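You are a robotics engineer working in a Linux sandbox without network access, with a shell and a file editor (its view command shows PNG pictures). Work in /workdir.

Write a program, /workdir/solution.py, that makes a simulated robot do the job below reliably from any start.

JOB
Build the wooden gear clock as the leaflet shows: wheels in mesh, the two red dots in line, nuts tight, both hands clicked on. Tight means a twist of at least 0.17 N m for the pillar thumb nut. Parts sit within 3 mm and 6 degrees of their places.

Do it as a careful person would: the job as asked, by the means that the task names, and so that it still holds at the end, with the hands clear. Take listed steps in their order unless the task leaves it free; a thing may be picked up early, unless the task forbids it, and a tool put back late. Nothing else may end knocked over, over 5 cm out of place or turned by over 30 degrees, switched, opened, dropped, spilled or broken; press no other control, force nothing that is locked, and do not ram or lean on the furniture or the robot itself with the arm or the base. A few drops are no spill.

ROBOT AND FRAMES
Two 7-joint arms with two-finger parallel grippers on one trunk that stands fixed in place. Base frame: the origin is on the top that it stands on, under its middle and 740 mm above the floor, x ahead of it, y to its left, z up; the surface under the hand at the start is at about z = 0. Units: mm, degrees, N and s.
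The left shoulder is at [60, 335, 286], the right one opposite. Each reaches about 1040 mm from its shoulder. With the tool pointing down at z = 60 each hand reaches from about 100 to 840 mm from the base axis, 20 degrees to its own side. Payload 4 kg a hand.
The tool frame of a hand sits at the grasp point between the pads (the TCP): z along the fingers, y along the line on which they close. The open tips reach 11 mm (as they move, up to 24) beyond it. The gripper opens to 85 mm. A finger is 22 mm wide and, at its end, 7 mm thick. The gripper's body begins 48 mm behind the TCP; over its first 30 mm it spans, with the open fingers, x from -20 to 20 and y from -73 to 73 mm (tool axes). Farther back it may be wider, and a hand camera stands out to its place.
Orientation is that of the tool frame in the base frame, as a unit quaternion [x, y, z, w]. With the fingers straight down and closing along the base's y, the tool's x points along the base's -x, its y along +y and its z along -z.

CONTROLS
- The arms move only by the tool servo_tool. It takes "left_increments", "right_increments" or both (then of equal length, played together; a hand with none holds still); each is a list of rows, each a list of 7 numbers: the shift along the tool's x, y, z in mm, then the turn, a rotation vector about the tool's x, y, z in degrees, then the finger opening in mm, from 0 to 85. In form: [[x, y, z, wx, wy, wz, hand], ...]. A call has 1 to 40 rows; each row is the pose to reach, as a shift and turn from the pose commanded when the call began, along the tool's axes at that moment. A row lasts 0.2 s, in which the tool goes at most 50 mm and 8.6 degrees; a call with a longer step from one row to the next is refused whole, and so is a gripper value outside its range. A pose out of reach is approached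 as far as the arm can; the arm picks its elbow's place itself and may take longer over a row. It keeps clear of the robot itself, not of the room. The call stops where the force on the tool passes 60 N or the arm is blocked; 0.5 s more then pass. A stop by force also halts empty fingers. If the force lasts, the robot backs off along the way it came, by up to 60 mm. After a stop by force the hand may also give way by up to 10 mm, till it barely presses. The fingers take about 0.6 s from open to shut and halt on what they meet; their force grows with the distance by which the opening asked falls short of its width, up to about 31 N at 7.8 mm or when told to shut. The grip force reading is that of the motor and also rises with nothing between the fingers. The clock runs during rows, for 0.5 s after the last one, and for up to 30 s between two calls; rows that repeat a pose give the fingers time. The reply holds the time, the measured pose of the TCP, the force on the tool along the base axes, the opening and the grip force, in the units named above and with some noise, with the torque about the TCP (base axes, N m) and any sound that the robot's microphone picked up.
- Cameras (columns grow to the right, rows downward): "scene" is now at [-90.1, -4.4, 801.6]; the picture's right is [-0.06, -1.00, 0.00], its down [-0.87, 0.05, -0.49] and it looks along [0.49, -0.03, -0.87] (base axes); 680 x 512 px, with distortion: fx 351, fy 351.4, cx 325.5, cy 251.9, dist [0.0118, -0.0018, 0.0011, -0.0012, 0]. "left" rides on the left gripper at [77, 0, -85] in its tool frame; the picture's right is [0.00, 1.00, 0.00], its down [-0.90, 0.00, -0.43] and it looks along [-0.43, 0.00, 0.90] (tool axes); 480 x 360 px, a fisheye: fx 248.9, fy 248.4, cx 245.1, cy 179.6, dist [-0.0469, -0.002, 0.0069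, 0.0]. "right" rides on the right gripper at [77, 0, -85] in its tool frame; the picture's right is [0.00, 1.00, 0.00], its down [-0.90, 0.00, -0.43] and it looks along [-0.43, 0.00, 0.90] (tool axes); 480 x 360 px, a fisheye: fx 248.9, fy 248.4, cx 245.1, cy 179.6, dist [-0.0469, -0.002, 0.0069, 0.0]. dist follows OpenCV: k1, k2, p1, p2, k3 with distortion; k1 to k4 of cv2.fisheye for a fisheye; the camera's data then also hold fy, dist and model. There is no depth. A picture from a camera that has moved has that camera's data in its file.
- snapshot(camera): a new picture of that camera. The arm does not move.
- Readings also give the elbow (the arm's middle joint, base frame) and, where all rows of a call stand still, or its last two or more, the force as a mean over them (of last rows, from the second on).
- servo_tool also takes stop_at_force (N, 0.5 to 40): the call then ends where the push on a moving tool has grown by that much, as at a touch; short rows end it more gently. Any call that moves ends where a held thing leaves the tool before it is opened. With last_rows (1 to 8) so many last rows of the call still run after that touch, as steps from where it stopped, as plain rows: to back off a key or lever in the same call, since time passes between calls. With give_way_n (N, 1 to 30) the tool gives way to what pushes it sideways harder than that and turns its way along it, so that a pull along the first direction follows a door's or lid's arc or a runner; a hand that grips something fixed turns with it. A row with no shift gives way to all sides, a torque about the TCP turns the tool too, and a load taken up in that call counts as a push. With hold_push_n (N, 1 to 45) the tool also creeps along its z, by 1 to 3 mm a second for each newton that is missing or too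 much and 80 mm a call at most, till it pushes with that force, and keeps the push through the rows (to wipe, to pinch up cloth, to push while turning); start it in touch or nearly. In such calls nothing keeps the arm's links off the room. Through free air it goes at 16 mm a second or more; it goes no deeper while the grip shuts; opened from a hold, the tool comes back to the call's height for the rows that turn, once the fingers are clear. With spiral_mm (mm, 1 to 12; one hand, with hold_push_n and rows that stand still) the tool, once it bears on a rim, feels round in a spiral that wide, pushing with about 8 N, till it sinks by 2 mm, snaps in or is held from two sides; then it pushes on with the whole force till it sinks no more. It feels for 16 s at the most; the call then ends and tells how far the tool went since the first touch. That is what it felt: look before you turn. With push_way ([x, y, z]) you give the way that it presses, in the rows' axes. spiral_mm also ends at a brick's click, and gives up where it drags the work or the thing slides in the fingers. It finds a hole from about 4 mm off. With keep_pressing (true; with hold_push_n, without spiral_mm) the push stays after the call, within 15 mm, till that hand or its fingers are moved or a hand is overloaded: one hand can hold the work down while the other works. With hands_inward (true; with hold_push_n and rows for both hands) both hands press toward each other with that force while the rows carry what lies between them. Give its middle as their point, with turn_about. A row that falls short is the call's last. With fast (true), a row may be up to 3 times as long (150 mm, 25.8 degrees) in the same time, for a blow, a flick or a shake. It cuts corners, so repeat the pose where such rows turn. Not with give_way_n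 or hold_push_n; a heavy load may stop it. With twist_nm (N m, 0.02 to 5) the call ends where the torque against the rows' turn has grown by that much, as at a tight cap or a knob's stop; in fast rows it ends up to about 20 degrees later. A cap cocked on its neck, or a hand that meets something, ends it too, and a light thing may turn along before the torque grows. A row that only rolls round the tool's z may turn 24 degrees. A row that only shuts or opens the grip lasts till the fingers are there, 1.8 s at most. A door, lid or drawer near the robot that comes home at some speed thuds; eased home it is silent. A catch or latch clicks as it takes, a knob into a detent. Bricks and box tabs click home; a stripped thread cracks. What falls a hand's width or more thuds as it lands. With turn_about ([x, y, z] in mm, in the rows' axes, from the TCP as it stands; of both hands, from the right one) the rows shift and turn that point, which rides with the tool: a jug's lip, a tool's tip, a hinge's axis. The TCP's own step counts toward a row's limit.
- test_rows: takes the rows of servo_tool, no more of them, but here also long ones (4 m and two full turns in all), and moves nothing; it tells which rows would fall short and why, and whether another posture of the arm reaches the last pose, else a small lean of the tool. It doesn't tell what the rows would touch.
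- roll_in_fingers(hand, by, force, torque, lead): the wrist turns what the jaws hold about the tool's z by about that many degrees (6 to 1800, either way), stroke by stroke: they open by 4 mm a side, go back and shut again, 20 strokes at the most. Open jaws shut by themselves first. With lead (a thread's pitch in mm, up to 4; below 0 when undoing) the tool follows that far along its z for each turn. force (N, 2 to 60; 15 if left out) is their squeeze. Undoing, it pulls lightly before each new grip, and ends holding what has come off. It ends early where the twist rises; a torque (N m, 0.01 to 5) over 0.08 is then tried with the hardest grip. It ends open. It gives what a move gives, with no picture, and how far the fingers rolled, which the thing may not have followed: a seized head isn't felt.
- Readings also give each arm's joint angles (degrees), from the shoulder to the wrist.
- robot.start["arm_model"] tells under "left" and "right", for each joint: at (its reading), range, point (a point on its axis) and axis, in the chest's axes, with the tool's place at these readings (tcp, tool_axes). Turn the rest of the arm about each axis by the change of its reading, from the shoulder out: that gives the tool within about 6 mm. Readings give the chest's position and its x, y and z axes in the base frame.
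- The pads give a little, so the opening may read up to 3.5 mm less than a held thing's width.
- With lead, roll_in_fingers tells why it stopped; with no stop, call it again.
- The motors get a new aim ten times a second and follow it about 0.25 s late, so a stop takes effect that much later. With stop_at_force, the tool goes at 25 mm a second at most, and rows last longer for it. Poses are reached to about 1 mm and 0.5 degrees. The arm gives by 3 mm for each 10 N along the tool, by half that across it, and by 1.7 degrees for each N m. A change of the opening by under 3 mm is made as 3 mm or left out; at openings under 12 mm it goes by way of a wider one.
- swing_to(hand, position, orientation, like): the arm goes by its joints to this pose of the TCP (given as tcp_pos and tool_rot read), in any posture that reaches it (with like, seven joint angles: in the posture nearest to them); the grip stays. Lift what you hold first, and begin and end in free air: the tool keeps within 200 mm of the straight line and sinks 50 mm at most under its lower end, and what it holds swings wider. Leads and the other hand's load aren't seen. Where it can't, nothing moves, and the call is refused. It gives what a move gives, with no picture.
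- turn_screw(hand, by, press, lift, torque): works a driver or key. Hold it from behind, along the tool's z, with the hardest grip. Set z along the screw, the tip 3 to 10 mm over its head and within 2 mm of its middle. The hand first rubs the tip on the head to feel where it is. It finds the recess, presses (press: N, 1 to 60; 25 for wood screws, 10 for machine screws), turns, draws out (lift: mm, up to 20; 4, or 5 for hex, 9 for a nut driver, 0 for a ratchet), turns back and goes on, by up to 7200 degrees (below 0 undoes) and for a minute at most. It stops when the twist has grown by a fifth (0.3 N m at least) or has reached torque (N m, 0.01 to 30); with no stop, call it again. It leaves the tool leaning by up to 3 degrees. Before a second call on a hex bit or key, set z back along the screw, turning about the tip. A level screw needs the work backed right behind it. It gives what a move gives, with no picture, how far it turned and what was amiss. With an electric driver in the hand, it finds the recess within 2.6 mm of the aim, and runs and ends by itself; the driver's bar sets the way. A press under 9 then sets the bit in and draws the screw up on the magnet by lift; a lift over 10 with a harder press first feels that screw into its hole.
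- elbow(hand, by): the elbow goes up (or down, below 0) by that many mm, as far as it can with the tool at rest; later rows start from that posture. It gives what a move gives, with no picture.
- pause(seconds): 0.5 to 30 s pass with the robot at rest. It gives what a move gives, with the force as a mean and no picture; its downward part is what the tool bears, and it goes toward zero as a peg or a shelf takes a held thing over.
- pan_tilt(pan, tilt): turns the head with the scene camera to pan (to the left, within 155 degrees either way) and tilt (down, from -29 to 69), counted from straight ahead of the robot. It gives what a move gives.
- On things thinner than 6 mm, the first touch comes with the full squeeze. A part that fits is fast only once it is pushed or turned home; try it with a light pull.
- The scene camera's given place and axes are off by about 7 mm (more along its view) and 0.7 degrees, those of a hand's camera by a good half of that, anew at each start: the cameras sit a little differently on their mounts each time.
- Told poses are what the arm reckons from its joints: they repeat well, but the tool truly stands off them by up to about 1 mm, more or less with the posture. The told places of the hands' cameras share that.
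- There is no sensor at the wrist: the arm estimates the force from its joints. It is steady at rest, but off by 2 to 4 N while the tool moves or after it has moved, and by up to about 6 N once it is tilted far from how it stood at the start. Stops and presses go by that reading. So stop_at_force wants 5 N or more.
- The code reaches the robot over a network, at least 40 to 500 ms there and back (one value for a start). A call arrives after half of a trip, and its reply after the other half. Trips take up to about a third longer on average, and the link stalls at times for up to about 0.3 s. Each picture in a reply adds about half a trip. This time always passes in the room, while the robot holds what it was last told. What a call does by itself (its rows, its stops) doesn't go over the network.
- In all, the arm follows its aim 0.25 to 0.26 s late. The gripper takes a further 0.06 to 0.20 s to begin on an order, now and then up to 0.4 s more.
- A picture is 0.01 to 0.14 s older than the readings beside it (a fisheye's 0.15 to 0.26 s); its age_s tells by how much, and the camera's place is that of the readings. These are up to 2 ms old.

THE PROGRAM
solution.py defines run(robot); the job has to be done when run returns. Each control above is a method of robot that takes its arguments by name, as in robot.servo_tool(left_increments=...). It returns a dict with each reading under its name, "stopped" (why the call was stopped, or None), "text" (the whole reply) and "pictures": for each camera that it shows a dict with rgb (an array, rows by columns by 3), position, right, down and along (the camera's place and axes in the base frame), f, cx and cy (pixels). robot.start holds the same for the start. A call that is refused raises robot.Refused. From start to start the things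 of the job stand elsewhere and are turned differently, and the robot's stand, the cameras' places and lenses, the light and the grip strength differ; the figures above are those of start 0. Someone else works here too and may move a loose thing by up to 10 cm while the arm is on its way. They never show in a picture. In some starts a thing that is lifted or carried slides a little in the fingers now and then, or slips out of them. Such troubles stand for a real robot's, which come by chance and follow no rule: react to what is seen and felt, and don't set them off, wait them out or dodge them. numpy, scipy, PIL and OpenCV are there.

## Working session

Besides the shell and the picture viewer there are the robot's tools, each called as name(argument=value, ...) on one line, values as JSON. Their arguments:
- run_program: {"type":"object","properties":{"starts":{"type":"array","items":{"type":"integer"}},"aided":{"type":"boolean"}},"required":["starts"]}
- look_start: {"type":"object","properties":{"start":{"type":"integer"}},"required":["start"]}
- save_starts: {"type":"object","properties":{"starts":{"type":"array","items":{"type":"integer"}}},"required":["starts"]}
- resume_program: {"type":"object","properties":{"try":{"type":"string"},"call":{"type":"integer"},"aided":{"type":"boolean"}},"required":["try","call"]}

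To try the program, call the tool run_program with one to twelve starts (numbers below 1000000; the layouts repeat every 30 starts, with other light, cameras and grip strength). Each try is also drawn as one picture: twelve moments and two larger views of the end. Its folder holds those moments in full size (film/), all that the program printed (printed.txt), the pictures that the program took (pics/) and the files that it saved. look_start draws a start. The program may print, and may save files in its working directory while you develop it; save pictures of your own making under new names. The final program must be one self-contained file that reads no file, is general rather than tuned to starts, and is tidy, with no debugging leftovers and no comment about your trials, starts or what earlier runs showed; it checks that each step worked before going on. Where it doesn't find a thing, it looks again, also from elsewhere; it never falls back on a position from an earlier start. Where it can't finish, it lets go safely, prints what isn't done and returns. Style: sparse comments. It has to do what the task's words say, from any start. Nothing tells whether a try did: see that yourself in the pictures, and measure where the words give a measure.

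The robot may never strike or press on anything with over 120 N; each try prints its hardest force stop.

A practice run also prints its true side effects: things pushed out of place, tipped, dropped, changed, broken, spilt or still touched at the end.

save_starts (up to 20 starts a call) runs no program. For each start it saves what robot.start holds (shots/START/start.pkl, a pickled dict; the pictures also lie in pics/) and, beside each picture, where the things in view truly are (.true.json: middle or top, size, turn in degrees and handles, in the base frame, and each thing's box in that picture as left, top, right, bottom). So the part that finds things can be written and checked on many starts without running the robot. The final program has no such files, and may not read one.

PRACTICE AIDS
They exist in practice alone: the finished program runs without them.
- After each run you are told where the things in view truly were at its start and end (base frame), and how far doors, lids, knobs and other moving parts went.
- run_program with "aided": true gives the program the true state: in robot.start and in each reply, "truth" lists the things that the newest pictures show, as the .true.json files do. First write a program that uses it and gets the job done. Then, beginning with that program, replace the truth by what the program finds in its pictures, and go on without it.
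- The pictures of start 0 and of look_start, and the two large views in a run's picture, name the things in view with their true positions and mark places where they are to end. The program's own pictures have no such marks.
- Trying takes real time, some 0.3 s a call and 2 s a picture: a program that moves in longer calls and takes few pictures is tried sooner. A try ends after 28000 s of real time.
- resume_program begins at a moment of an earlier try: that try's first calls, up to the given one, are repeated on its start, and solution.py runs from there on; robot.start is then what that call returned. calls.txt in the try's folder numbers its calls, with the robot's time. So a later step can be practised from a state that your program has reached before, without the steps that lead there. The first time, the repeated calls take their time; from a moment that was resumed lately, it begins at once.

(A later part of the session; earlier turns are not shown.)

```bash
cd /workdir/dev; cat motion.py grips.py
```

```text
# ---------------------------------------------------------------- arms

CAMERA_PLACE = np.array([77., 0., -85.])
UPPER_ARM, FOREARM, WRIST_BACK = 421., 314., 310.
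REACH = (258., 705.)
SAFE_HEIGHT = 122.
FORWARD_LIMIT = 500.


def tool_axes(yaw, pitch=0., roll=0.):
    """Fingers down with the camera behind the heading `yaw`; pitch swings the tips toward it, roll to its left."""
    return turn([0, 0, yaw]) @ turn([roll, 0, 0]) @ turn([0, 180 - pitch, 0])


def pitch_of(axes):
    return math.degrees(math.atan2(-axes[2, 0], -axes[2, 2]))


def slope(direction):
    return math.degrees(math.asin(np.clip(direction[2], -1, 1)))


def tip_reach(gap):
    """How far the finger tips stand beyond the TCP at this opening."""
    return math.sqrt(57.15 ** 2 - (gap / 2 - 6) ** 2) - 33.15


def steps(start, end, length):
    """The rows of a straight move between two (position, axes) poses, at most `length` mm each."""
    shift, twist = end[0] - start[0], turn_vector(end[1] @ start[1].T)
    n = min(40, max(1, math.ceil(np.linalg.norm(shift) / length), math.ceil(np.linalg.norm(twist) / 8)))
    return [(start[0] + t * shift, turn(t * twist) @ start[1]) for t in np.arange(1, n + 1) / n]


class Hand:
    def __init__(self, robot, side):
        self.robot, self.side = robot, side
        self.sign = 1 if side == 'left' else -1
        start = robot.start
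        self.shoulder = np.array(start['chest position']) + start['arm_model'][side]['point'][1]
        self.mount = np.zeros(6)
        self.parked = False
        self.held, self.held_gap = None, 0.
        self.sounds = []
        self.read(start)
        self.aim = self.pos, self.axes
        self.opening = min(85., self.gap)

    def read(self, reply):
        self.pos = np.array(reply[self.side + '_tcp_pos'], float)
        self.axes = Rotation.from_quat(reply[self.side + '_tool_rot']).as_matrix()
        self.force = np.array(reply[self.side + '_ft_force'], float)
        self.gap = reply[self.side + '_finger_gap']
        self.joints = reply[self.side + '_joint angles']
        self.stopped = reply['stopped']
        self.sounds += [line for line in reply['text'].splitlines() if line.startswith('heard')]

    @property
    def load(self):
        return self.held.carried(self.pos, self.axes)

    @property
    def clicked(self):
        return any('snap' in sound or 'click' in sound for sound in self.sounds)

    def wrist(self, pos, axes):
        return pos - WRIST_BACK * axes[:, 2] - self.shoulder

    @property
    def yaw(self):
        """The tool's heading, counted on through the range of the last joint."""
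        pos, axes = self.aim
        rolled = self.joints[6] + self.joints[4] * math.cos(math.radians(self.joints[5]))
        rough = bearing(self.wrist(pos, axes)) + self.sign * (180 - rolled)
        return rough + wrap(bearing(axes[:, 1]) - 90 - rough)

    def reaches(self, pos, yaw, pitch, roll=0.):
        axes = tool_axes(yaw, pitch, roll)
        wrist = self.wrist(pos, axes)
        span, way = np.linalg.norm(wrist), bearing(wrist)
        if not (REACH[0] < span < REACH[1] and 20 < self.sign * (yaw - way) < 340 and math.hypot(*wrist[:2]) > 200):
            return False
        droop = math.acos((FOREARM ** 2 + span ** 2 - UPPER_ARM ** 2) / (2 * FOREARM * span)) - math.asin(wrist[2] / span)
        if (heading(way) * math.cos(droop) - UP * math.sin(droop)) @ axes[:, 2] < math.cos(math.radians(110)):
            return False
        return apart(pos + axes @ CAMERA_PLACE, self.shoulder) > 92 and apart(pos, self.shoulder) > 70

    def rows(self, poses):
        start, axes = self.aim
        return [[*map(float, axes.T @ (p - start)), *map(float, turn_vector(axes.T @ r)), float(self.opening)]
                for p, r in poses]

    def play(self, poses, gap=None, **options):
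        """Runs through (position, axes) poses and keeps track of where the arm is now aimed."""
        self.opening = self.opening if gap is None else gap
        start = self.aim[0]
        try:
            self.read(self.robot.servo_tool(**{self.side + '_increments': self.rows(poses)}, **options))
        except self.robot.Refused as refusal:
            raise OutOfReach(str(refusal)) from None
        pos, axes = poses[-1]
        if self.stopped:
            way = unit(pos - start)
            pos = start + way * (way @ (self.pos - start))
        shift, twist = self.pos - pos, turn_vector(self.axes @ axes.T)
        lost = np.linalg.norm(shift) > 1.8 or np.linalg.norm(twist) > 1.1 or 'hold_push_n' in options
        share = 1. if lost else .2
        self.aim = pos + share * shift, turn(share * twist) @ axes
        if self.held and (self.gap < self.held_gap - 4 or 'left the tool' in (self.stopped or '')):
            self.held = None
            raise Trouble('it slipped out of the fingers')

    def line(self, pos, axes=None, step=30., **options):
        """A short straight move, `step` mm a row."""
        self.play(steps(self.aim, (pos, self.aim[1] if axes is None else axes), step), **options)

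    def shift(self, by, **options):
        self.line(self.aim[0] + by, **options)

    def stir(self, pose, radius, pivot, twist):
        """Presses down lightly while circling round the pose and rocking about the upright line through `pivot`."""
        centre, poses = at_height(pose.pos, self.aim[0][2]), []
        for k in range(1, 19):
            spin = turn(UP * twist * math.sin(math.radians(40 * k)))
            poses.append((pivot + spin @ (centre - pivot) + heading(30. * k) * radius * (k < 17), spin @ pose.axes))
        self.play(poses, hold_push_n=7, push_way=(-UP @ self.aim[1]).tolist())

    def set_gap(self, gap):
        self.held = None
        self.play([self.aim], gap=gap)

    def take_over(self, reply):
        self.read(reply)
        self.aim = self.pos, self.axes

    def look(self):
        self.read(self.robot.pause(seconds=.5))
        return Picture(self.robot.snapshot(camera=self.side)['pictures'][self.side], self)

    def route(self, pos, yaw, pitch, via, roll=0.):
        """Poses up to the height `via`, across with the wrist kept off the shoulder, and down."""
        start, axes = self.aim
        angles0, angles1 = np.array([self.yaw, pitch_of(axes), slope(axes[:, 1])]), np.array([yaw, pitch, roll], float)
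        first, last = at_height(start, max(start[2], via)), at_height(pos, max(pos[2], via))
        wrist0, wrist1 = self.wrist(first, axes), self.wrist(last, tool_axes(*angles1))
        nearest = min(REACH[0] + 10, np.linalg.norm(wrist0), np.linalg.norm(wrist1))
        narrowest = min(220, math.hypot(*wrist0[:2]), math.hypot(*wrist1[:2]))
        turn0, turn1 = angles0[0] - bearing(wrist0), yaw - bearing(wrist1)
        shares = np.linspace(0, 1, 81)[1:]
        dense = [(start + t * (first - start), angles0) for t in shares[3::4]]
        for t in shares:
            wrist, angles = wrist0 + t * (wrist1 - wrist0), angles0 + t * (angles1 - angles0)
            wrist[2] = self.wrist(first + t * (last - first), tool_axes(*angles))[2]
            least = max(narrowest, math.sqrt(max(0., nearest ** 2 - wrist[2] ** 2)))
            wrist[:2] *= max(1., least / math.hypot(*wrist[:2]))
            angles[0] = bearing(wrist) + turn0 + t * (turn1 - turn0)
            dense.append((self.shoulder + wrist + WRIST_BACK * tool_axes(*angles)[:, 2], angles))
        dense += [(last + t * (pos - last), angles1) for t in shares[3::4]]
        poses = [self.aim]
        dense = [(place, tool_axes(*angles)) for place, angles in dense]
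        for i, (here, ahead) in enumerate(zip(dense, dense[1:])):
            place, axes = poses[-1]
            far = np.linalg.norm(ahead[0] - place) > 42 or np.linalg.norm(turn_vector(ahead[1] @ axes.T)) > 7.9
            if far or i in (19, 99) and np.linalg.norm(here[0] - place) > 5:
                poses.append(here)
        return [row for pair in zip(poses, poses[1:] + dense[-1:]) for row in steps(*pair, 45)]

    def rehearse(self, poses):
        poses = poses[::-math.ceil(len(poses) / 40)][::-1]
        try:
            return 'fall short' not in self.robot.test_rows(**{self.side + '_increments': self.rows(poses)})['text']
        except self.robot.Refused:
            return False

    def can_travel(self, *goal):
        """Whether the route is within reach, once the arm is unwound or has stepped aside where it needs to."""
        wound = max(abs(self.joints[0]), abs(self.joints[2]))
        if wound < 150 and self.rehearse(self.route(*goal)):
            return True
        if wound >= 100:
            self.park()
        elif not self.step_aside():
            return False
        return self.rehearse(self.route(*goal))

    def step_aside(self):
        """Moves away from the foot of the other arm, which bars the way up; False if there is no need or no way."""
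        pos, axes = self.aim
        foot, low = self.shoulder * [1, -1, 1], at_height(pos, max(pos[2], 95))
        for swing in (0, 40, -40, 80, -80) if apart(pos, foot) < 145 else ():
            aside = low + 55 * heading(bearing(pos - foot) + swing)
            poses = steps(self.aim, (low, axes), 20) + steps((low, axes), (aside, axes), 20)
            if self.rehearse(poses + steps(poses[-1], (aside + 60 * UP, axes), 30)):
                log('   aside', self.side, pos, swing)  #DBG
                self.play(poses)
                return True
        return False

    def travel(self, pos, yaw, pitch, via, roll=0., gap=None):
        """A move through free air."""
        self.parked = False
        for attempt in range(4):
            poses = self.route(pos, yaw, pitch, via, roll)
            calls = math.ceil(len(poses) / 20) if abs(yaw - self.yaw) > 165 else math.ceil(len(poses) / 40)
            for part in np.array_split(np.arange(len(poses)), calls):
                self.play([poses[i] for i in part], gap=gap)
                if self.stopped or np.linalg.norm(self.pos - poses[part[-1]][0]) > 8:
                    break
            if np.linalg.norm(self.pos - pos) < 3 and np.linalg.norm(turn_vector(self.axes.T @ poses[-1][1])) < 1.5:
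                return
            if self.stopped and 'force' in self.stopped:
                break
        raise OutOfReach(f'the {self.side} arm did not get to {pos.round()}')

    def turned_for(self, pos, yaw):
        """The same heading, counted so that it lies in the range of the last joint."""
        middle = bearing(pos - self.shoulder) + self.sign * 180
        return middle + wrap(yaw - middle)

    def park(self):
        """Out of the way, high up on its own side and with the elbow up."""
        if self.parked:
            return
        pos, yaw, gap = np.array([330., self.sign * 470, 360]), self.sign * 90, None if self.held else 85
        if abs(self.joints[0]) < 90 and abs(self.joints[2]) < 50 and self.can_travel(pos, yaw, 0, 200):
            self.travel(pos, yaw, 0, 200, gap=gap)
        else:
            log('   swing', self.side, self.joints, self.pos)  #DBG
            self.step_aside()
            self.shift(UP * max(1., pos[2] - self.pos[2]), gap=gap)
            self.take_over(self.robot.swing_to(hand=self.side, position=pos.tolist(),
                                               orientation=Rotation.from_matrix(tool_axes(yaw)).as_quat().tolist(),
                                               like=[self.sign * 25, 5, 0, 95, 0, 80, 115]))
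        self.parked = True

    def view(self, point, distance, slant=15., yaw=None, lean=0.):
        """A picture of `point` from about this distance, `slant` degrees off the tool's axis."""
        ray, options = np.array([-math.sin(math.radians(slant)), 0, math.cos(math.radians(slant))]), []
        wanted = self.yaw if yaw is None else yaw
        for pitch in (0, -10, 10, -20, 20, -30, 30, -40):
            for way in wanted + np.arange(-180, 180, 15):
                axes = tool_axes(way, pitch)
                back = max(distance, (SAFE_HEIGHT + 30 * bool(self.held) - point[2] + (axes @ CAMERA_PLACE)[2]) / -(axes @ ray)[2])
                pos = point - axes @ (CAMERA_PLACE + back * ray)
                way = self.turned_for(pos, way)
                if back < 450 and self.reaches(pos, way, pitch) and pos[0] < FORWARD_LIMIT:
                    options.append((abs(way - wanted) + 5 * abs(pitch - lean), pos, way, pitch))
        for _, pos, way, pitch in sorted(options, key=lambda option: option[0])[:25]:
            if self.can_travel(pos, way, pitch, SAFE_HEIGHT):
                self.travel(pos, way, pitch, SAFE_HEIGHT + 30 * bool(self.held), gap=None if self.held else 85)
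                return self.look()
        raise OutOfReach(f'the {self.side} arm cannot look at {point.round()}')

    def views_round(self, point, distance):
        """Slanting pictures of the point from up to three sides."""
        pictures = []
        for swing in (60, 180, 300):
            with suppress(OutOfReach):
                pictures.append(self.view(point, distance, 30, bearing(point - self.shoulder) + self.sign * swing))
        return pictures


# ---------------------------------------------------------------- grips

SPARE = 10.  # how much wider than a part the fingers open


@dataclass
class Pose:
    pos: np.ndarray
    axes: np.ndarray
    yaw: float
    width: float = 0.  # between the pads

    @property
    def pitch(self):
        return pitch_of(self.axes)

    @property
    def roll(self):
        return slope(self.axes[:, 1])

    def backed_off(self, distance):
        """The place from which the pads come down on both sides of the part."""
        return self.pos + distance * unit(UP - self.axes[:, 1] * self.axes[2, 1])


def box_points(low, high):
    size = max(5., np.max(high - low) / 6)
    ticks = [np.linspace(a, b, math.ceil((b - a) / size) + 1) for a, b in zip(low, high)]
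    points = np.stack(np.meshgrid(*ticks), -1).reshape(-1, 3)
    return points[((points == low) | (points == high)).any(1)]


@lru_cache
def gripper_points(gap):
    camera = CAMERA_PLACE + [[-30, -20, -30], [20, 20, 12]]
    wrist = np.array([[-46., -46, -340], [50, 46, -160]])
    return np.vstack([box_points(*box) for box in (*gripper_boxes(gap), camera, wrist)])


def clearance(pose, gap, obstacles, backdrop):
    """The room between the hand and the parts, the boards and the leaflet that leans behind them."""
    local = gripper_points(round(gap))
    points = pose.pos + local @ pose.axes.T
    room = points[local[:, 2] < -12, 2].min() - 14
    if pose.axes[2, 2] > -.96:
        room = min(room, (backdrop + .55 * points[:, 2] - points[:, 0]).min())
    low = points[points[:, 2] < 110]
    return min([room] + [part.distance(low).min() for part in obstacles if len(low)])


def closing_lines(part):
    """(cost, direction in which the pads close, offset from the part's axis) for each way across the part."""
    if not part.stands:
        return [(0, side * unit(np.cross(UP, part.axes[:, 2])), 0) for side in (1, -1)]
    if part.shape is RING:
        return [(0, side * out, 92.35 * out) for out in heading(np.arange(0., 360, 15)) @ part.axes.T for side in (1, -1)]
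    if part.shape in POINTERS:
        swings = range(-30, 31, 10) if part.tilt > 15 else [0]
        return [(abs(swing) / 2, part.axes @ heading(side + swing), 0) for side in (90, -90) for swing in swings]
    return [(0, line, 0) for line in heading(np.arange(0., 360, 7.5)) @ part.axes.T]


def grips_on(part, steep=False):
    """(cost, pose) for each way to take the part; a ring or pointer is taken at a steep slant only if asked."""
    inverted = part.tilt > 150 and part.shape is NUT
    part = part.upended() if inverted else part
    width, lowest = part.shape.grip
    axis, tip = part.axes[:, 2], tip_reach(width)
    for (cost, line, off), pitch in product(closing_lines(part), range(-48, 49, 8) if part.stands else range(-65, 45, 5)):
        yaw, roll = bearing(line) - 90, slope(line)
        axes = tool_axes(yaw, pitch, roll)
        across, along = axes[:, 0], axes[:, 2]
        lean = math.degrees(math.asin(np.clip(across @ axis, -1, 1)))
        if along @ axis > .65 or abs(roll) > 42 or part.shape.period == 360 and not steep and abs(lean) > 17 + part.tilt / 3:
            continue
        # The corner of the pads that is nearest to the foot goes down to `lowest`.
        corner = part.pos + off + axis * (lowest + 1.8 * part.shape.radius * max(0., along @ axis))
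        if part.stands:
            sideways = 12 if inverted else 11 * max(0., 1 - abs(lean) / 25)
            corner -= np.sign(lean) * sideways * (across - axis * (across @ axis))
        pos = corner + np.sign(lean) * 11 * across - tip * along
        if not part.stands:
            lift = unit(UP - axis * axis[2])
            floor = max(part.bottom + 2.5, part.middle[2] - 9)
            pos += lift * (floor - (pos + tip * along)[2] + 11 * abs(across[2])) / lift[2]
        spine = (part.pos + off + np.outer(np.arange(.25, part.shape.height, .5), axis) - pos) @ axes
        bite = np.sum((abs(spine[:, 0]) < 11.1) & (spine[:, 2] < tip)) / 2
        yield cost + math.hypot(pitch, lean, 1.5 * roll) + 8 * max(0., 5 - bite), Pose(pos, axes, yaw, width)


def flange_grips(pin):
    """Ways to take the lying pin by its flange: good enough to lay it down elsewhere."""
    flange = PIN.drums[1]
    for (_, line, _), pitch in product(closing_lines(pin), range(-60, 45, 5)):
        axes = tool_axes(bearing(line) - 90, pitch)
        place = [6.5 * np.clip(pitch / 25, -1, 1), 0, tip_reach(2 * flange.radius) - 5]
        pos = pin.point(UP * (flange.low + flange.high) / 2) - axes @ place
        yield 70 + abs(pitch), Pose(pos, axes, bearing(line) - 90, 2 * flange.radius)


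def arm_grips(pointer):
    """Ways to take a pointer by its arm where its hub is hemmed in: good enough to lay it down elsewhere."""
    for out, side, pitch in product((32, 40), (1, -1), range(-48, 49, 8)):
        line, width = side * pointer.axes[:, 1], 7.
        axes = tool_axes(bearing(line) - 90, pitch, slope(line))
        lean = abs(axes[:, 0] @ pointer.axes[:, 2])
        if lean < .5 and abs(slope(line)) < 42:
            pos = pointer.point([out, 0, .7 + 11 * lean]) - tip_reach(width) * axes[:, 2]
            yield 30 + out + math.hypot(pitch, 120 * lean), Pose(pos, axes, bearing(line) - 90, width)


def off_centre(pose, part, aside):
    """The same grip, with the finger tips this far ahead of the part's axis."""
    tips, ahead = pose.pos + tip_reach(pose.width) * pose.axes[:, 2], heading(pose.yaw)
    return replace(pose, pos=pose.pos + ahead * (aside - (tips - part.pos) @ ahead))


def in_grip(part, pos, axes):
    """The part in the tool frame, once the pads have centred and squared it."""
    held = part.within(pos, axes)
    axis = held.axes[:, 2]
    held = held.moved(0, np.degrees(np.cross(axis, unit(axis * [1, 0, 1]))))
    sideways = math.copysign(92.35, held.pos[1]) if part.shape is RING else 0.
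    return replace(held, pos=np.array([held.pos[0], sideways, held.pos[2]]))


def pose_for(held, goal, yaw, period=0.):
    """The tool pose, headed about `yaw`, that puts the held part at the goal; its spin counts modulo `period`."""
    spins = [0.] if goal.stands or goal.shape in POINTERS else [side - bearing(held.axes[1]) for side in (90, -90)]
    axes = min((goal.axes @ turn(UP * spin) @ held.axes.T for spin in spins), key=lambda axes: axes[2, 2])
    exact = bearing(axes[:, 1]) - 90
    yaw += wrap(exact - yaw, period) if period else 0.
    axes = turn(UP * (yaw - exact)) @ axes
    return Pose(goal.pos - axes @ held.pos, axes, yaw)


def peek_place(pose, height):
    """From here the camera looks along the fingers, past anything that they hold, at where the pose would put them."""
    return at_height(pose.pos - pose.axes @ [65, 0, 70], height)


def finger_tips(pose):
    gap = pose.width + SPARE
    tips = [[x, side * (gap / 2 + y), tip_reach(gap)] for x in range(-14, 15, 4) for y in (1, 5, 9) for side in (1, -1)]
    return pose.pos + tips @ pose.axes.T


def clutter(part, places, picture):
    """The share of these places that look unlike the surface round the part, such as a board beside it."""
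    around = part.middle + heading(np.arange(0., 360, 10)) * (part.shape.radius + 7)
    eye, level, tones = picture.eye, max(part.bottom, BOARD_TOP), []
    for points in (places, around):
        points = eye + (points * [1, 1, 0] + level * UP - eye) * (eye[2] - part.bottom) / (eye[2] - level)
        points = points[picture.shows(points, [part])]
        if len(points) < 5:
            return 0.
        tones.append(-np.diff(np.log(sample(picture.rgb, picture.project(points)) + 10)))
    return np.mean(np.linalg.norm(tones[0] - np.median(tones[1], axis=0), axis=1) > .16)
```

```bash
cd /workdir/dev; sed -n 1,430p task.py
```

```text
# ---------------------------------------------------------------- the job

@dataclass(eq=False)
class Seat(Part):
    """A part where it belongs, in the frame of the plate."""
    depth: float = 0.   # how far it slides from the first touch to its seat; 0 for a mere rest
    period: float = 0.  # the turn after which it fits again; 0 if it fits anyhow
    mate: Shape = None  # the pinion that it has to mesh with


def seat_of(shape, spot, z, spin=0., **traits):
    return Seat(shape, at_height(spot, z), turn(UP * spin), **traits)


CENTRE = np.zeros(3)
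CANNON_SEAT = seat_of(CANNON, CENTRE, 33, depth=34)
HOUR_SEAT = seat_of(HOUR_WHEEL, CENTRE, 42, depth=43, period=360 / 32, mate=PINION)
SEATS = [CANNON_SEAT,
         seat_of(PIN, HOLE, 23, depth=8),
         seat_of(MINUTE_WHEEL, HOLE, 33, depth=25.5, period=360 / 30, mate=CANNON),
         HOUR_SEAT,
         *[seat_of(PILLAR, stud, 31, depth=38.5) for stud in STUDS],
         seat_of(RING, CENTRE, 55, depth=14.5, period=360),
         *[seat_of(NUT, stud, 66.5, depth=3.1) for stud in STUDS],
         seat_of(SHORT_HAND, CENTRE, 72, 55, depth=5, period=360),
         seat_of(LONG_HAND, CENTRE, 80, -60, depth=5, period=360)]
BAYS = (15., 255.)
THREAD = 6 * 360.  # how far a nut turns from the tip of its stud till it meets the ring
TIGHT = .25
DRAG = 25.
ATTEMPTS = 10


@dataclass
class Plan:
    cost: float
    part: Part
    pose: Pose
    target: Seat


def overlap(a, b):
    """Whether the two finds claim the same place; one pointer may also be mistaken for the other."""
    if a.shape is b.shape:
        twins = apart(a.middle, b.middle) < 1.5 * a.shape.radius
    else:
        twins = {a.shape, b.shape} == set(POINTERS) and apart(a.pos, b.pos) < 14 and abs(wrap(a.spin - b.spin)) < 15
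    return twins or a.holds(b.middle) or b.holds(a.middle)


def on_seat(goal, picture):
    """The best fit of a part anywhere on its way down to the goal."""
    shape, pictures = goal.shape, [picture]
    part = Part(shape, goal.pos + UP * goal.depth / 2, goal.axes)
    part = replace(slide(core(part), pictures, goal.depth / 2 + 7, .5, ways=UP[None]), shape=shape)
    if shape.period:
        part = spun(part, pictures, reach=40 if shape in POINTERS else 180)
    lean = 2 * (shape.radius > 40)
    part = rated(refine(part, pictures, (.3, .3, 2, lean, lean, 2)), pictures)
    cocked = settle_leaning(part, pictures) if lean else part
    return cocked if cocked.score > part.score + .15 else part


def carrying_height(held):
    return max(SAFE_HEIGHT, 100 + math.hypot(held.pos[0], held.pos[2]))


class Job:
    def __init__(self, robot):
        self.robot = robot
        self.hands = Hand(robot, 'left'), Hand(robot, 'right')
        self.hand = self.hands[0]
        self.plate = None
        self.levels = {}
        self.todo = list(SEATS)
        self.built = []
        self.loose = []
        self.last_seen = None
        self.origins = {}    # where each kind of part was first taken from
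        self.way_back = None
        self.failed_grips = []
        self.barred = []     # the hands that have found no way to the part where it lies
        self.misses = 0      # tries in a row at gripping it
        self.drags = []      # the headings along which it has been dragged
        self.vain_presses = 0
        self.wound = False   # whether the nut has been turned since it was put on its stud

    @property
    def clock(self):
        """The plate with all that has been put on it."""
        return replace(self.plate, shape=joined(self.built))

    @property
    def upside_down(self):
        """A pointer looks the same from both sides, but clicks on only the right way up."""
        return self.vain_presses > 1

    def goal(self, seat):
        return seat.carried(self.plate.pos, self.plate.axes)

    def others(self, part):
        near = [other for other in self.loose if apart(other.pos, part.pos) < 180 and other.score > .3]
        return [self.clock] + [other for other in near if other is not part and not overlap(other, part)]

    def is_another(self, find):
        return any(overlap(find, part) for part in self.loose if part.shape is not find.shape and part.score > .45)

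    def use(self, hand):
        """Makes way for this hand, and takes heights as its arm reckons them."""
        self.hand = hand
        self.hands[hand is self.hands[0]].park()
        if hand.side in self.levels:
            self.plate = replace(self.plate, pos=at_height(self.plate.pos, self.levels[hand.side]))

    # ------------------------------------------------------------ finding things

    def sweep(self, hand, x=300., distance=310., ys=(430, 290, 150, 10, -130)):
        self.use(hand)
        pictures = []
        for y in ys:
            with suppress(OutOfReach):
                pictures.append(hand.view(np.array([x, hand.sign * y, 20.]), distance, 0, hand.sign * 90))
        return pictures

    def find_plate(self, pictures):
        hand = self.hand
        for x in (300., 200., 400., None):
            found = standing(joined(self.built), pictures, [hand.load] if hand.held else []) if pictures else []
            log('plate?', [(p.pos, p.spin, p.score) for p in found[:2]])  #DBG
            for plate in best_first(found):
                if plate.score > SURE and marks_match(plate, nearest_views(pictures, plate.middle)) > .2:
                    self.plate = upright(PLATE, at_height(plate.pos, self.levels.get(hand.side, plate.pos[2])), plate.spin)
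                    return
            pictures = self.sweep(hand, x, ys=(150, 10, -130)) if x else ()
        raise Trouble('the back plate is not to be seen')

    def track_plate(self, picture, others=(), spot=None):
        """Fits the whole clock to the picture, and then the edges round the spot; False if it is not there."""
        pictures = [picture]
        shifted = slide(self.clock, pictures, 6, 1, others)
        clock, turned = [refine(guess, pictures, (3, 3, 0, 0, 0, 2), others, reaches=(5, 3, 2, 1.5))
                         for guess in (shifted, spun(shifted, pictures, others, reach=16))]
        clock = turned if turned.score > clock.score + .03 else clock
        log('   plate', clock.pos - self.plate.pos, wrap(clock.spin - self.plate.spin), clock.score, err(clock))  #DBG
        if clock.score < SURE:
            return False
        if spot is not None:
            near = replace(clock, shape=around(clock.shape, spot))
            near = refine(near, pictures, (.7, .7, 0, 0, 0, 0), others, reaches=(2, 1.5))
            log('   near', near.pos - clock.pos, near.score); show('seat', picture, [near], others, near.point(at_height(spot, 50)))  #DBG
            clock = near if near.score > .3 else clock
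        self.plate = replace(clock, shape=PLATE)
        return True

    def calibrate(self, hand):
        """Sweeps this side of the table and learns how the camera sits on the hand."""
        for _ in range(3):
            pictures = self.sweep(hand)
            for picture in pictures:
                hand.mount = np.zeros(6)
                if seat_camera(picture) > .65:
                    break
            self.find_plate(pictures)
            top = self.plate.point(PLATE_TOP * UP)
            views = [hand.view(top, 215, 12, bearing(top - hand.shoulder) + hand.sign * way, lean)
                     for way, lean in ((130, 0), (220, 0), (130, 10), (45, -20))]
            views += nearest_views(pictures, top, 2)
            plate = refine(self.plate, views, [5, 5, 5, .3, .3, 3], reaches=(7, 5, 3, 2, 1.5, 1.5), mount_slack=MOUNT_SLACK)
            log('calibrated', hand.side, hand.mount, plate.pos, plate.spin, plate.tilt, [match(plate, [view])[0] for view in views], err(plate))  #DBG
            if all(match(plate, [view])[0] > SURE for view in views):
                self.plate = upright(PLATE, plate.pos, plate.spin)
                self.levels[hand.side] = plate.pos[2]
                return pictures
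        raise Trouble(f'the {hand.side} camera does not agree with the arm')

    def lacking(self, shape, least=0.):
        return sum(seat.shape is shape for seat in self.todo) - sum(p.shape is shape and p.score > least for p in self.loose)

    def take_stock(self, sweeps, shapes):
        """Adds what the pictures show of these shapes to the loose parts; gives the less likely finds."""
        found = list(self.loose)
        for search in (standing, fallen):
            others = [self.clock] + [part for part in self.loose if part.score > .45]
            for shape in shapes:
                if search is standing or self.lacking(shape, .45) > 0:
                    self.robot.pause(seconds=.5)  # keeps the link from falling silent during a long search
                    finds = [part for pictures in sweeps if pictures for part in search(shape, pictures, others)]
                    found += [part for part in finds if not self.is_another(part)]
            self.loose, spare = [], []
            for part in best_first(found):
                if part.score > .25 and not any(overlap(part, other) for other in [self.clock, *self.loose]):
                    (self.loose if self.lacking(part.shape) > 0 else spare).append(part)
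        for part in [p for p in self.loose + spare[:3] if p.shape in shapes]: log('   stock' if part in self.loose else '   spare', part.shape.name, part.middle, part.tilt, part.score, err(part))  #DBG
        return spare

    def survey(self):
        for hand in self.hands:
            hand.park()
        sweeps = [self.calibrate(hand) for hand in self.hands]
        self.take_stock(sweeps, list(dict.fromkeys(seat.shape for seat in self.todo)))

    def guesses(self, shape):
        """Places where a part of this shape may be, looking further and further for it."""
        def known():
            return best_first(part for part in self.loose if part.shape is shape)

        def seen_in(pictures):
            spare = self.take_stock([pictures], [shape])
            return known() + [part for part in spare if part.shape is shape][:1]

        yield from known()
        spot = at_height(self.plate.pos if self.last_seen is None else self.last_seen, 20)
        hands = sorted(self.hands, key=lambda hand: apart(spot, hand.shoulder) - 200 * (hand is self.hand))
        self.use(hands[0])
        with suppress(OutOfReach):
            pictures = [hands[0].view(spot, 250, slant) for slant in (-5, 22)]
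            yield from seen_in(pictures)
            if not shape.tint:
                self.use(hands[0])
                spot = at_height(spot, 48)
                propped = leaning(shape, pictures[:1] + hands[0].views_round(spot, 230), spot, 65, [self.clock])
                log('   propped', propped.middle, propped.tilt, propped.score, err(propped))  #DBG
                if propped.score > .2 and not self.is_another(propped):
                    yield propped
        for x, distance, ys in ((300., 310., (430, 290, 150, 10)), (170., 230., (520, 410, 300, 190, 80, -30)),
                                (400., 230., (520, 410, 300, 190, 80, -30))):
            for hand in hands:
                yield from seen_in(self.sweep(hand, x, distance, ys))

    def inspect(self, hand, guess):
        """The best fit of the part in close pictures of where it is thought to be, and the first of them."""
        self.use(hand)
        shape, others = guess.shape, self.others(guess)
        distance, slants = (260, (4, 18)) if shape is RING else (180, (-3, 27))
        pictures = [hand.view(guess.middle, distance, slant) for slant in slants]
        fits = [level_or_leaning(guess, pictures, others)]
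        if shape.tint and (fits[0].score < PLAIN or not guess.stands):
            fits.append(lying(shape, pictures, guess.middle, pictures[0].eye, others))
        if max(fit.score for fit in fits) < PLAIN:
            about = [level_or_leaning(fit, pictures, others) for fit in standing(shape, pictures, others)[:3]]
            about += fallen(shape, pictures, others + [fit for fit in fits + about if fit.score > SURE])
            fits += [fit for fit in about if not (overlap(fit, self.clock) or self.is_another(fit))]
        part = max(fits, key=lambda fit: fit.score)
        if not shape.tint and (part.score < .46 or max(part.tilt, guess.tilt) > 12):
            views = pictures[:1] + hand.views_round(guess.middle, distance)
            propped = leaning(shape, views, guess.middle, 25, others)
            views = facing(propped, views)[:3]
            propped = settle_leaning(propped, views, others)
            fits.append(propped)  #DBG
            part = propped if propped.score > rated(part, views, others).score + .04 else part
        if guess.oriented and overlap(part, guess) and abs(part.axes[:, 2] @ guess.axes[:, 2]) > .7:
            part = replace(part if part.axes[:, 2] @ guess.axes[:, 2] > 0 else part.upended(), oriented=True)
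        log('inspected', hand.side, part.shape.name, part.pos, part.tilt, part.spin, part.score, [f.score for f in fits], err(part))  #DBG
        for picture in pictures: show('inspect', picture, [part], others, prior=guess)  #DBG
        return part, pictures[0]

    def find(self, seat):
        """A close look at a part for this seat, with the hand that is best placed to take it."""
        for guess in self.guesses(seat.shape):
            for _ in range(3):
                hand = min(self.hands, key=lambda hand: self.effort(hand, guess, seat))
                self.loose = [other for other in self.loose if not (other.shape is seat.shape and overlap(other, guess))]
                try:
                    part, picture = self.inspect(hand, guess)
                except OutOfReach:
                    break
                if max(part.score, guess.score) > SURE:
                    self.last_seen = (part if part.score > SURE else guess).middle
                if part.score < .3:
                    break
                if apart(part.middle, guess.middle) < 25 and part.stands == guess.stands:
                    if part.score < SURE:
                        break
                    return part, picture
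                guess = part
        raise Missing('it is not to be seen')

    # ------------------------------------------------------------ planning

    def room(self, pose, parts, spare=SPARE):
        return clearance(pose, pose.width + spare, parts, self.plate.pos[0] + 170)

    def rests(self, shape):
        """Flat places between the studs where a part can be set down and gripped anew."""
        if shape is RING:
            return []
        radius, z = (92.5, RING_TOP) if any(part.shape is RING for part in self.built) else (80, PLATE_TOP)
        period = 360 if shape.period == 360 else 0
        return [seat_of(shape, heading(bay) * radius, z, bay + side, period=period)
                for bay in BAYS for side in ((90, -90) if period else (0,))]

    def turnings(self, shape):
        """Rests for a part on its side, turned so that it can be stood up from there."""
        rests, options = self.rests(shape), []
        for rest, angle in product(rests, range(0, 360, 30)):
            laid = Seat(shape, rest.pos, turn(UP * angle) @ turn([0, shape.lying_tilt, 0]), oriented=True, period=360)
            laid = laid.moved(rest.pos - at_height(laid.middle, laid.bottom))
            costs = [plan.cost for hand in self.hands for plan in self.grips(hand, self.goal(laid), rests)]
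            options += [(min(costs), laid)] if costs else []
        return [laid for _, laid in sorted(options, key=lambda option: option[0])]

    def topplings(self, shape):
        """Poses of a pointer on its tip, turned past upright, on the board that the wheels have left."""
        length = shape.edges[:, 0].max()
        spot = at_height(np.mean([self.origins[wheel] for wheel in (MINUTE_WHEEL, HOUR_WHEEL)], axis=0), BOARD_TOP)
        poses = []
        for way in range(0, 360, 30):
            axes = turn(UP * way) @ turn([0, 112, 0])
            poses.append(Seat(shape, spot - heading(way) * length / 2 - axes @ [length, 0, 3], axes, period=360))
        return [pose.within(self.plate.pos, self.plate.axes) for pose in poses]

    def placings(self, hand, held, seat):
        """Tool poses that seat the held part, those that need little turning first."""
        goal = self.goal(seat)
        others = self.others(goal)
        for swing in [0] if seat.period == 360 else sorted(range(-180, 180, 15), key=abs):
            pose = pose_for(held, goal, hand.yaw + swing, seat.period)
            if pose.pitch > (25 if seat.depth else 62) or pose.pitch < (-25 if seat.depth else -68):
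                return
            pose.yaw = hand.turned_for(pose.pos, pose.yaw)
            places = pose.pos, peek_place(pose, carrying_height(held))
            if all(hand.reaches(place, pose.yaw + play, pose.pitch) for place in places for play in (-8, 8)):
                lift, width = 0 if seat.depth else 4.5, seat.shape.grip[0] if seat.stands else 2 * seat.shape.radius
                if self.room(replace(pose, pos=pose.pos + UP * lift, width=width), others) > max(2., lift):
                    yield pose

    def grips(self, hand, part, targets, picture=None):
        """The best plan, or with a picture the best few, by which this hand takes the part to one of the targets."""
        others, plans = self.others(part), []
        laying = not targets[0].stands
        ways = [(cost, twin, pose) for twin in either_way_up(part) for cost, pose in grips_on(twin, laying)]
        if part.shape is PIN and laying:
            ways += [(cost, part, pose) for cost, pose in flange_grips(part)]
        if part.shape in POINTERS and not (laying or targets[0].depth):
            ways += [(cost, part, pose) for cost, pose in arm_grips(part)]
            ways += [(cost + 20 * lift, part, replace(pose, pos=pose.pos + lift * UP))
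                     for cost, _, pose in ways for lift in (1.5, 3.5, 5.5)]
        wary = bool(picture and self.failed_grips)
        if wary and part.stands and part.shape.tint:
            ways += [(cost + 10, part, off_centre(pose, part, aside))
                     for cost, _, pose in ways for aside in (-5.5, 5.5) if abs(pose.pitch) < 20]
        if wary:
            ways = [(cost + 100 * math.sqrt(clutter(twin, finger_tips(pose), picture)), twin, pose) for cost, twin, pose in ways]
        for cost, twin, pose in sorted(ways, key=lambda way: way[0]):
            if len(plans) >= (40 if picture else 1):
                break
            pose.yaw = hand.turned_for(pose.pos, pose.yaw)
            if not all(hand.reaches(pose.pos + UP * lift, pose.yaw, pose.pitch, pose.roll) for lift in (0, 50)):
                continue
            room, held = self.room(pose, others), in_grip(twin, pose.pos, pose.axes)
            target = room > 1 and next((target for target in targets if any(self.placings(hand, held, target))), None)
            if not target:
                continue
            cost += abs(pose.yaw - hand.yaw) / 25 + 3 * max(0., 5 - room) + .4 * max(0., pose.pitch)
            cost += sum(18 * (abs(wrap(yaw - pose.yaw, 180)) < 25) + 25 * (abs(wrap(yaw - pose.yaw)) < 4)
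                        for side, yaw in self.failed_grips if side == hand.side)
            if picture:
                cost += 40 * clutter(twin, finger_tips(pose), picture)
                cost += 8 * (not hand.reaches(peek_place(pose, SAFE_HEIGHT), pose.yaw, pose.pitch, pose.roll))
            plans.append(Plan(cost, twin, pose, target))
        return sorted(plans, key=lambda plan: plan.cost)

    def plans(self, hand, part, seat, picture=None):
        """Ways to the seat or to a rest, best first; a part on its side may first have to be turned on a rest."""
        def stages():
            if self.upside_down:
                yield self.topplings(part.shape)
                yield self.rests(part.shape)
            elif not part.stands:
                yield self.rests(part.shape)
                yield self.turnings(part.shape)
            else:
                yield from ([seat], self.rests(part.shape))[::1 if part.tilt < 20 else -1]

        for rank, targets in enumerate(stages()):
            for plan in self.grips(hand, part, targets, picture) if targets else ():
                yield replace(plan, cost=plan.cost + 120 * rank)

    def effort(self, hand, part, seat):
        cost = next((plan.cost for plan in self.plans(hand, part, seat)), 900)
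        cost += 30 * sum(side == hand.side for side, _ in self.failed_grips) + 1000 * self.barred.count(hand)
        cost += 300 * any(apart(part.pos, other.shoulder) < 100 for other in self.hands if other is not hand)
        return cost + apart(part.pos, hand.shoulder) / 12

    # ------------------------------------------------------------ taking and setting down

    def take(self, part, seat, picture):
        """Grips and lifts the part; gives the seat or rest that it is to go to."""
        hand = self.hand
        self.misses += 1
        for plan in self.plans(hand, part, seat, picture):
            pose = plan.pose
            way = pose.yaw, pose.pitch, SAFE_HEIGHT, pose.roll
            if hand.can_travel(pose.pos, *way):
                break
        else:
            self.loose.append(part)
            self.barred.append(hand)
            raise Trouble(f'the {hand.side} hand cannot get at it')
        log('grip', hand.side, plan.cost, pose.pos, pose.yaw, pose.pitch, pose.roll, pose.width, 'to seat' if plan.target is seat else 'to rest T%.0f' % plan.target.tilt)  #DBG
        part, width, others, pictures = plan.part, pose.width, self.others(part), []
        peek, hover = peek_place(pose, SAFE_HEIGHT), pose.backed_off(35)
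        can_peek = hand.reaches(peek, pose.yaw, pose.pitch, pose.roll) and hand.can_travel(peek, *way)
        for place in (peek, hover) if can_peek else (hover,):
            hand.travel(place, *way, gap=width + SPARE)
            pictures.append(hand.look())
        seen = slide(part, pictures, 2, 1, others, np.eye(3)[:2 + can_peek])
        seen = rated(refine(seen, pictures, (2, 2, 2 if can_peek else .3, 0, 0, 1), others), pictures, others)
        log('hover', seen.pos - part.pos, seen.score, err(seen)); [show('hover', p, [seen], others, prior=part) for p in pictures]  #DBG
        if rated(seen, pictures[-1:], others).score < .28:
            raise Trouble('it is no longer where it was')
        pose.pos = pose.pos + seen.pos - part.pos
        hand.line(pose.pos, pose.axes, step=4, stop_at_force=8)
        self.failed_grips.append((hand.side, pose.yaw))
        if hand.stopped and hand.pos[2] > pose.pos[2] + 4:
            raise Trouble('the fingers came down on something')
        hand.set_gap(max(0., width - 9))
        log('closed', hand.gap, hand.pos - pose.pos, hand.force, 'J', np.round(hand.joints).astype(int).tolist())  #DBG
        if abs(hand.gap - width) > 3.5:
            raise Trouble('the fingers did not close on it')
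        self.failed_grips.pop()
        self.misses, self.barred = 0, []
        self.origins.setdefault(part.shape, part.pos)
        hand.held, hand.held_gap, self.way_back = in_grip(seen, hand.pos, hand.axes), hand.gap, pose
        self.check_grip(hand.look(), fresh=True)
        hand.shift(UP * 25, step=5)
        return plan.target

    def crowding(self, part, way, picture):
        """How hemmed in the part would still be after it has been dragged along this heading."""
```

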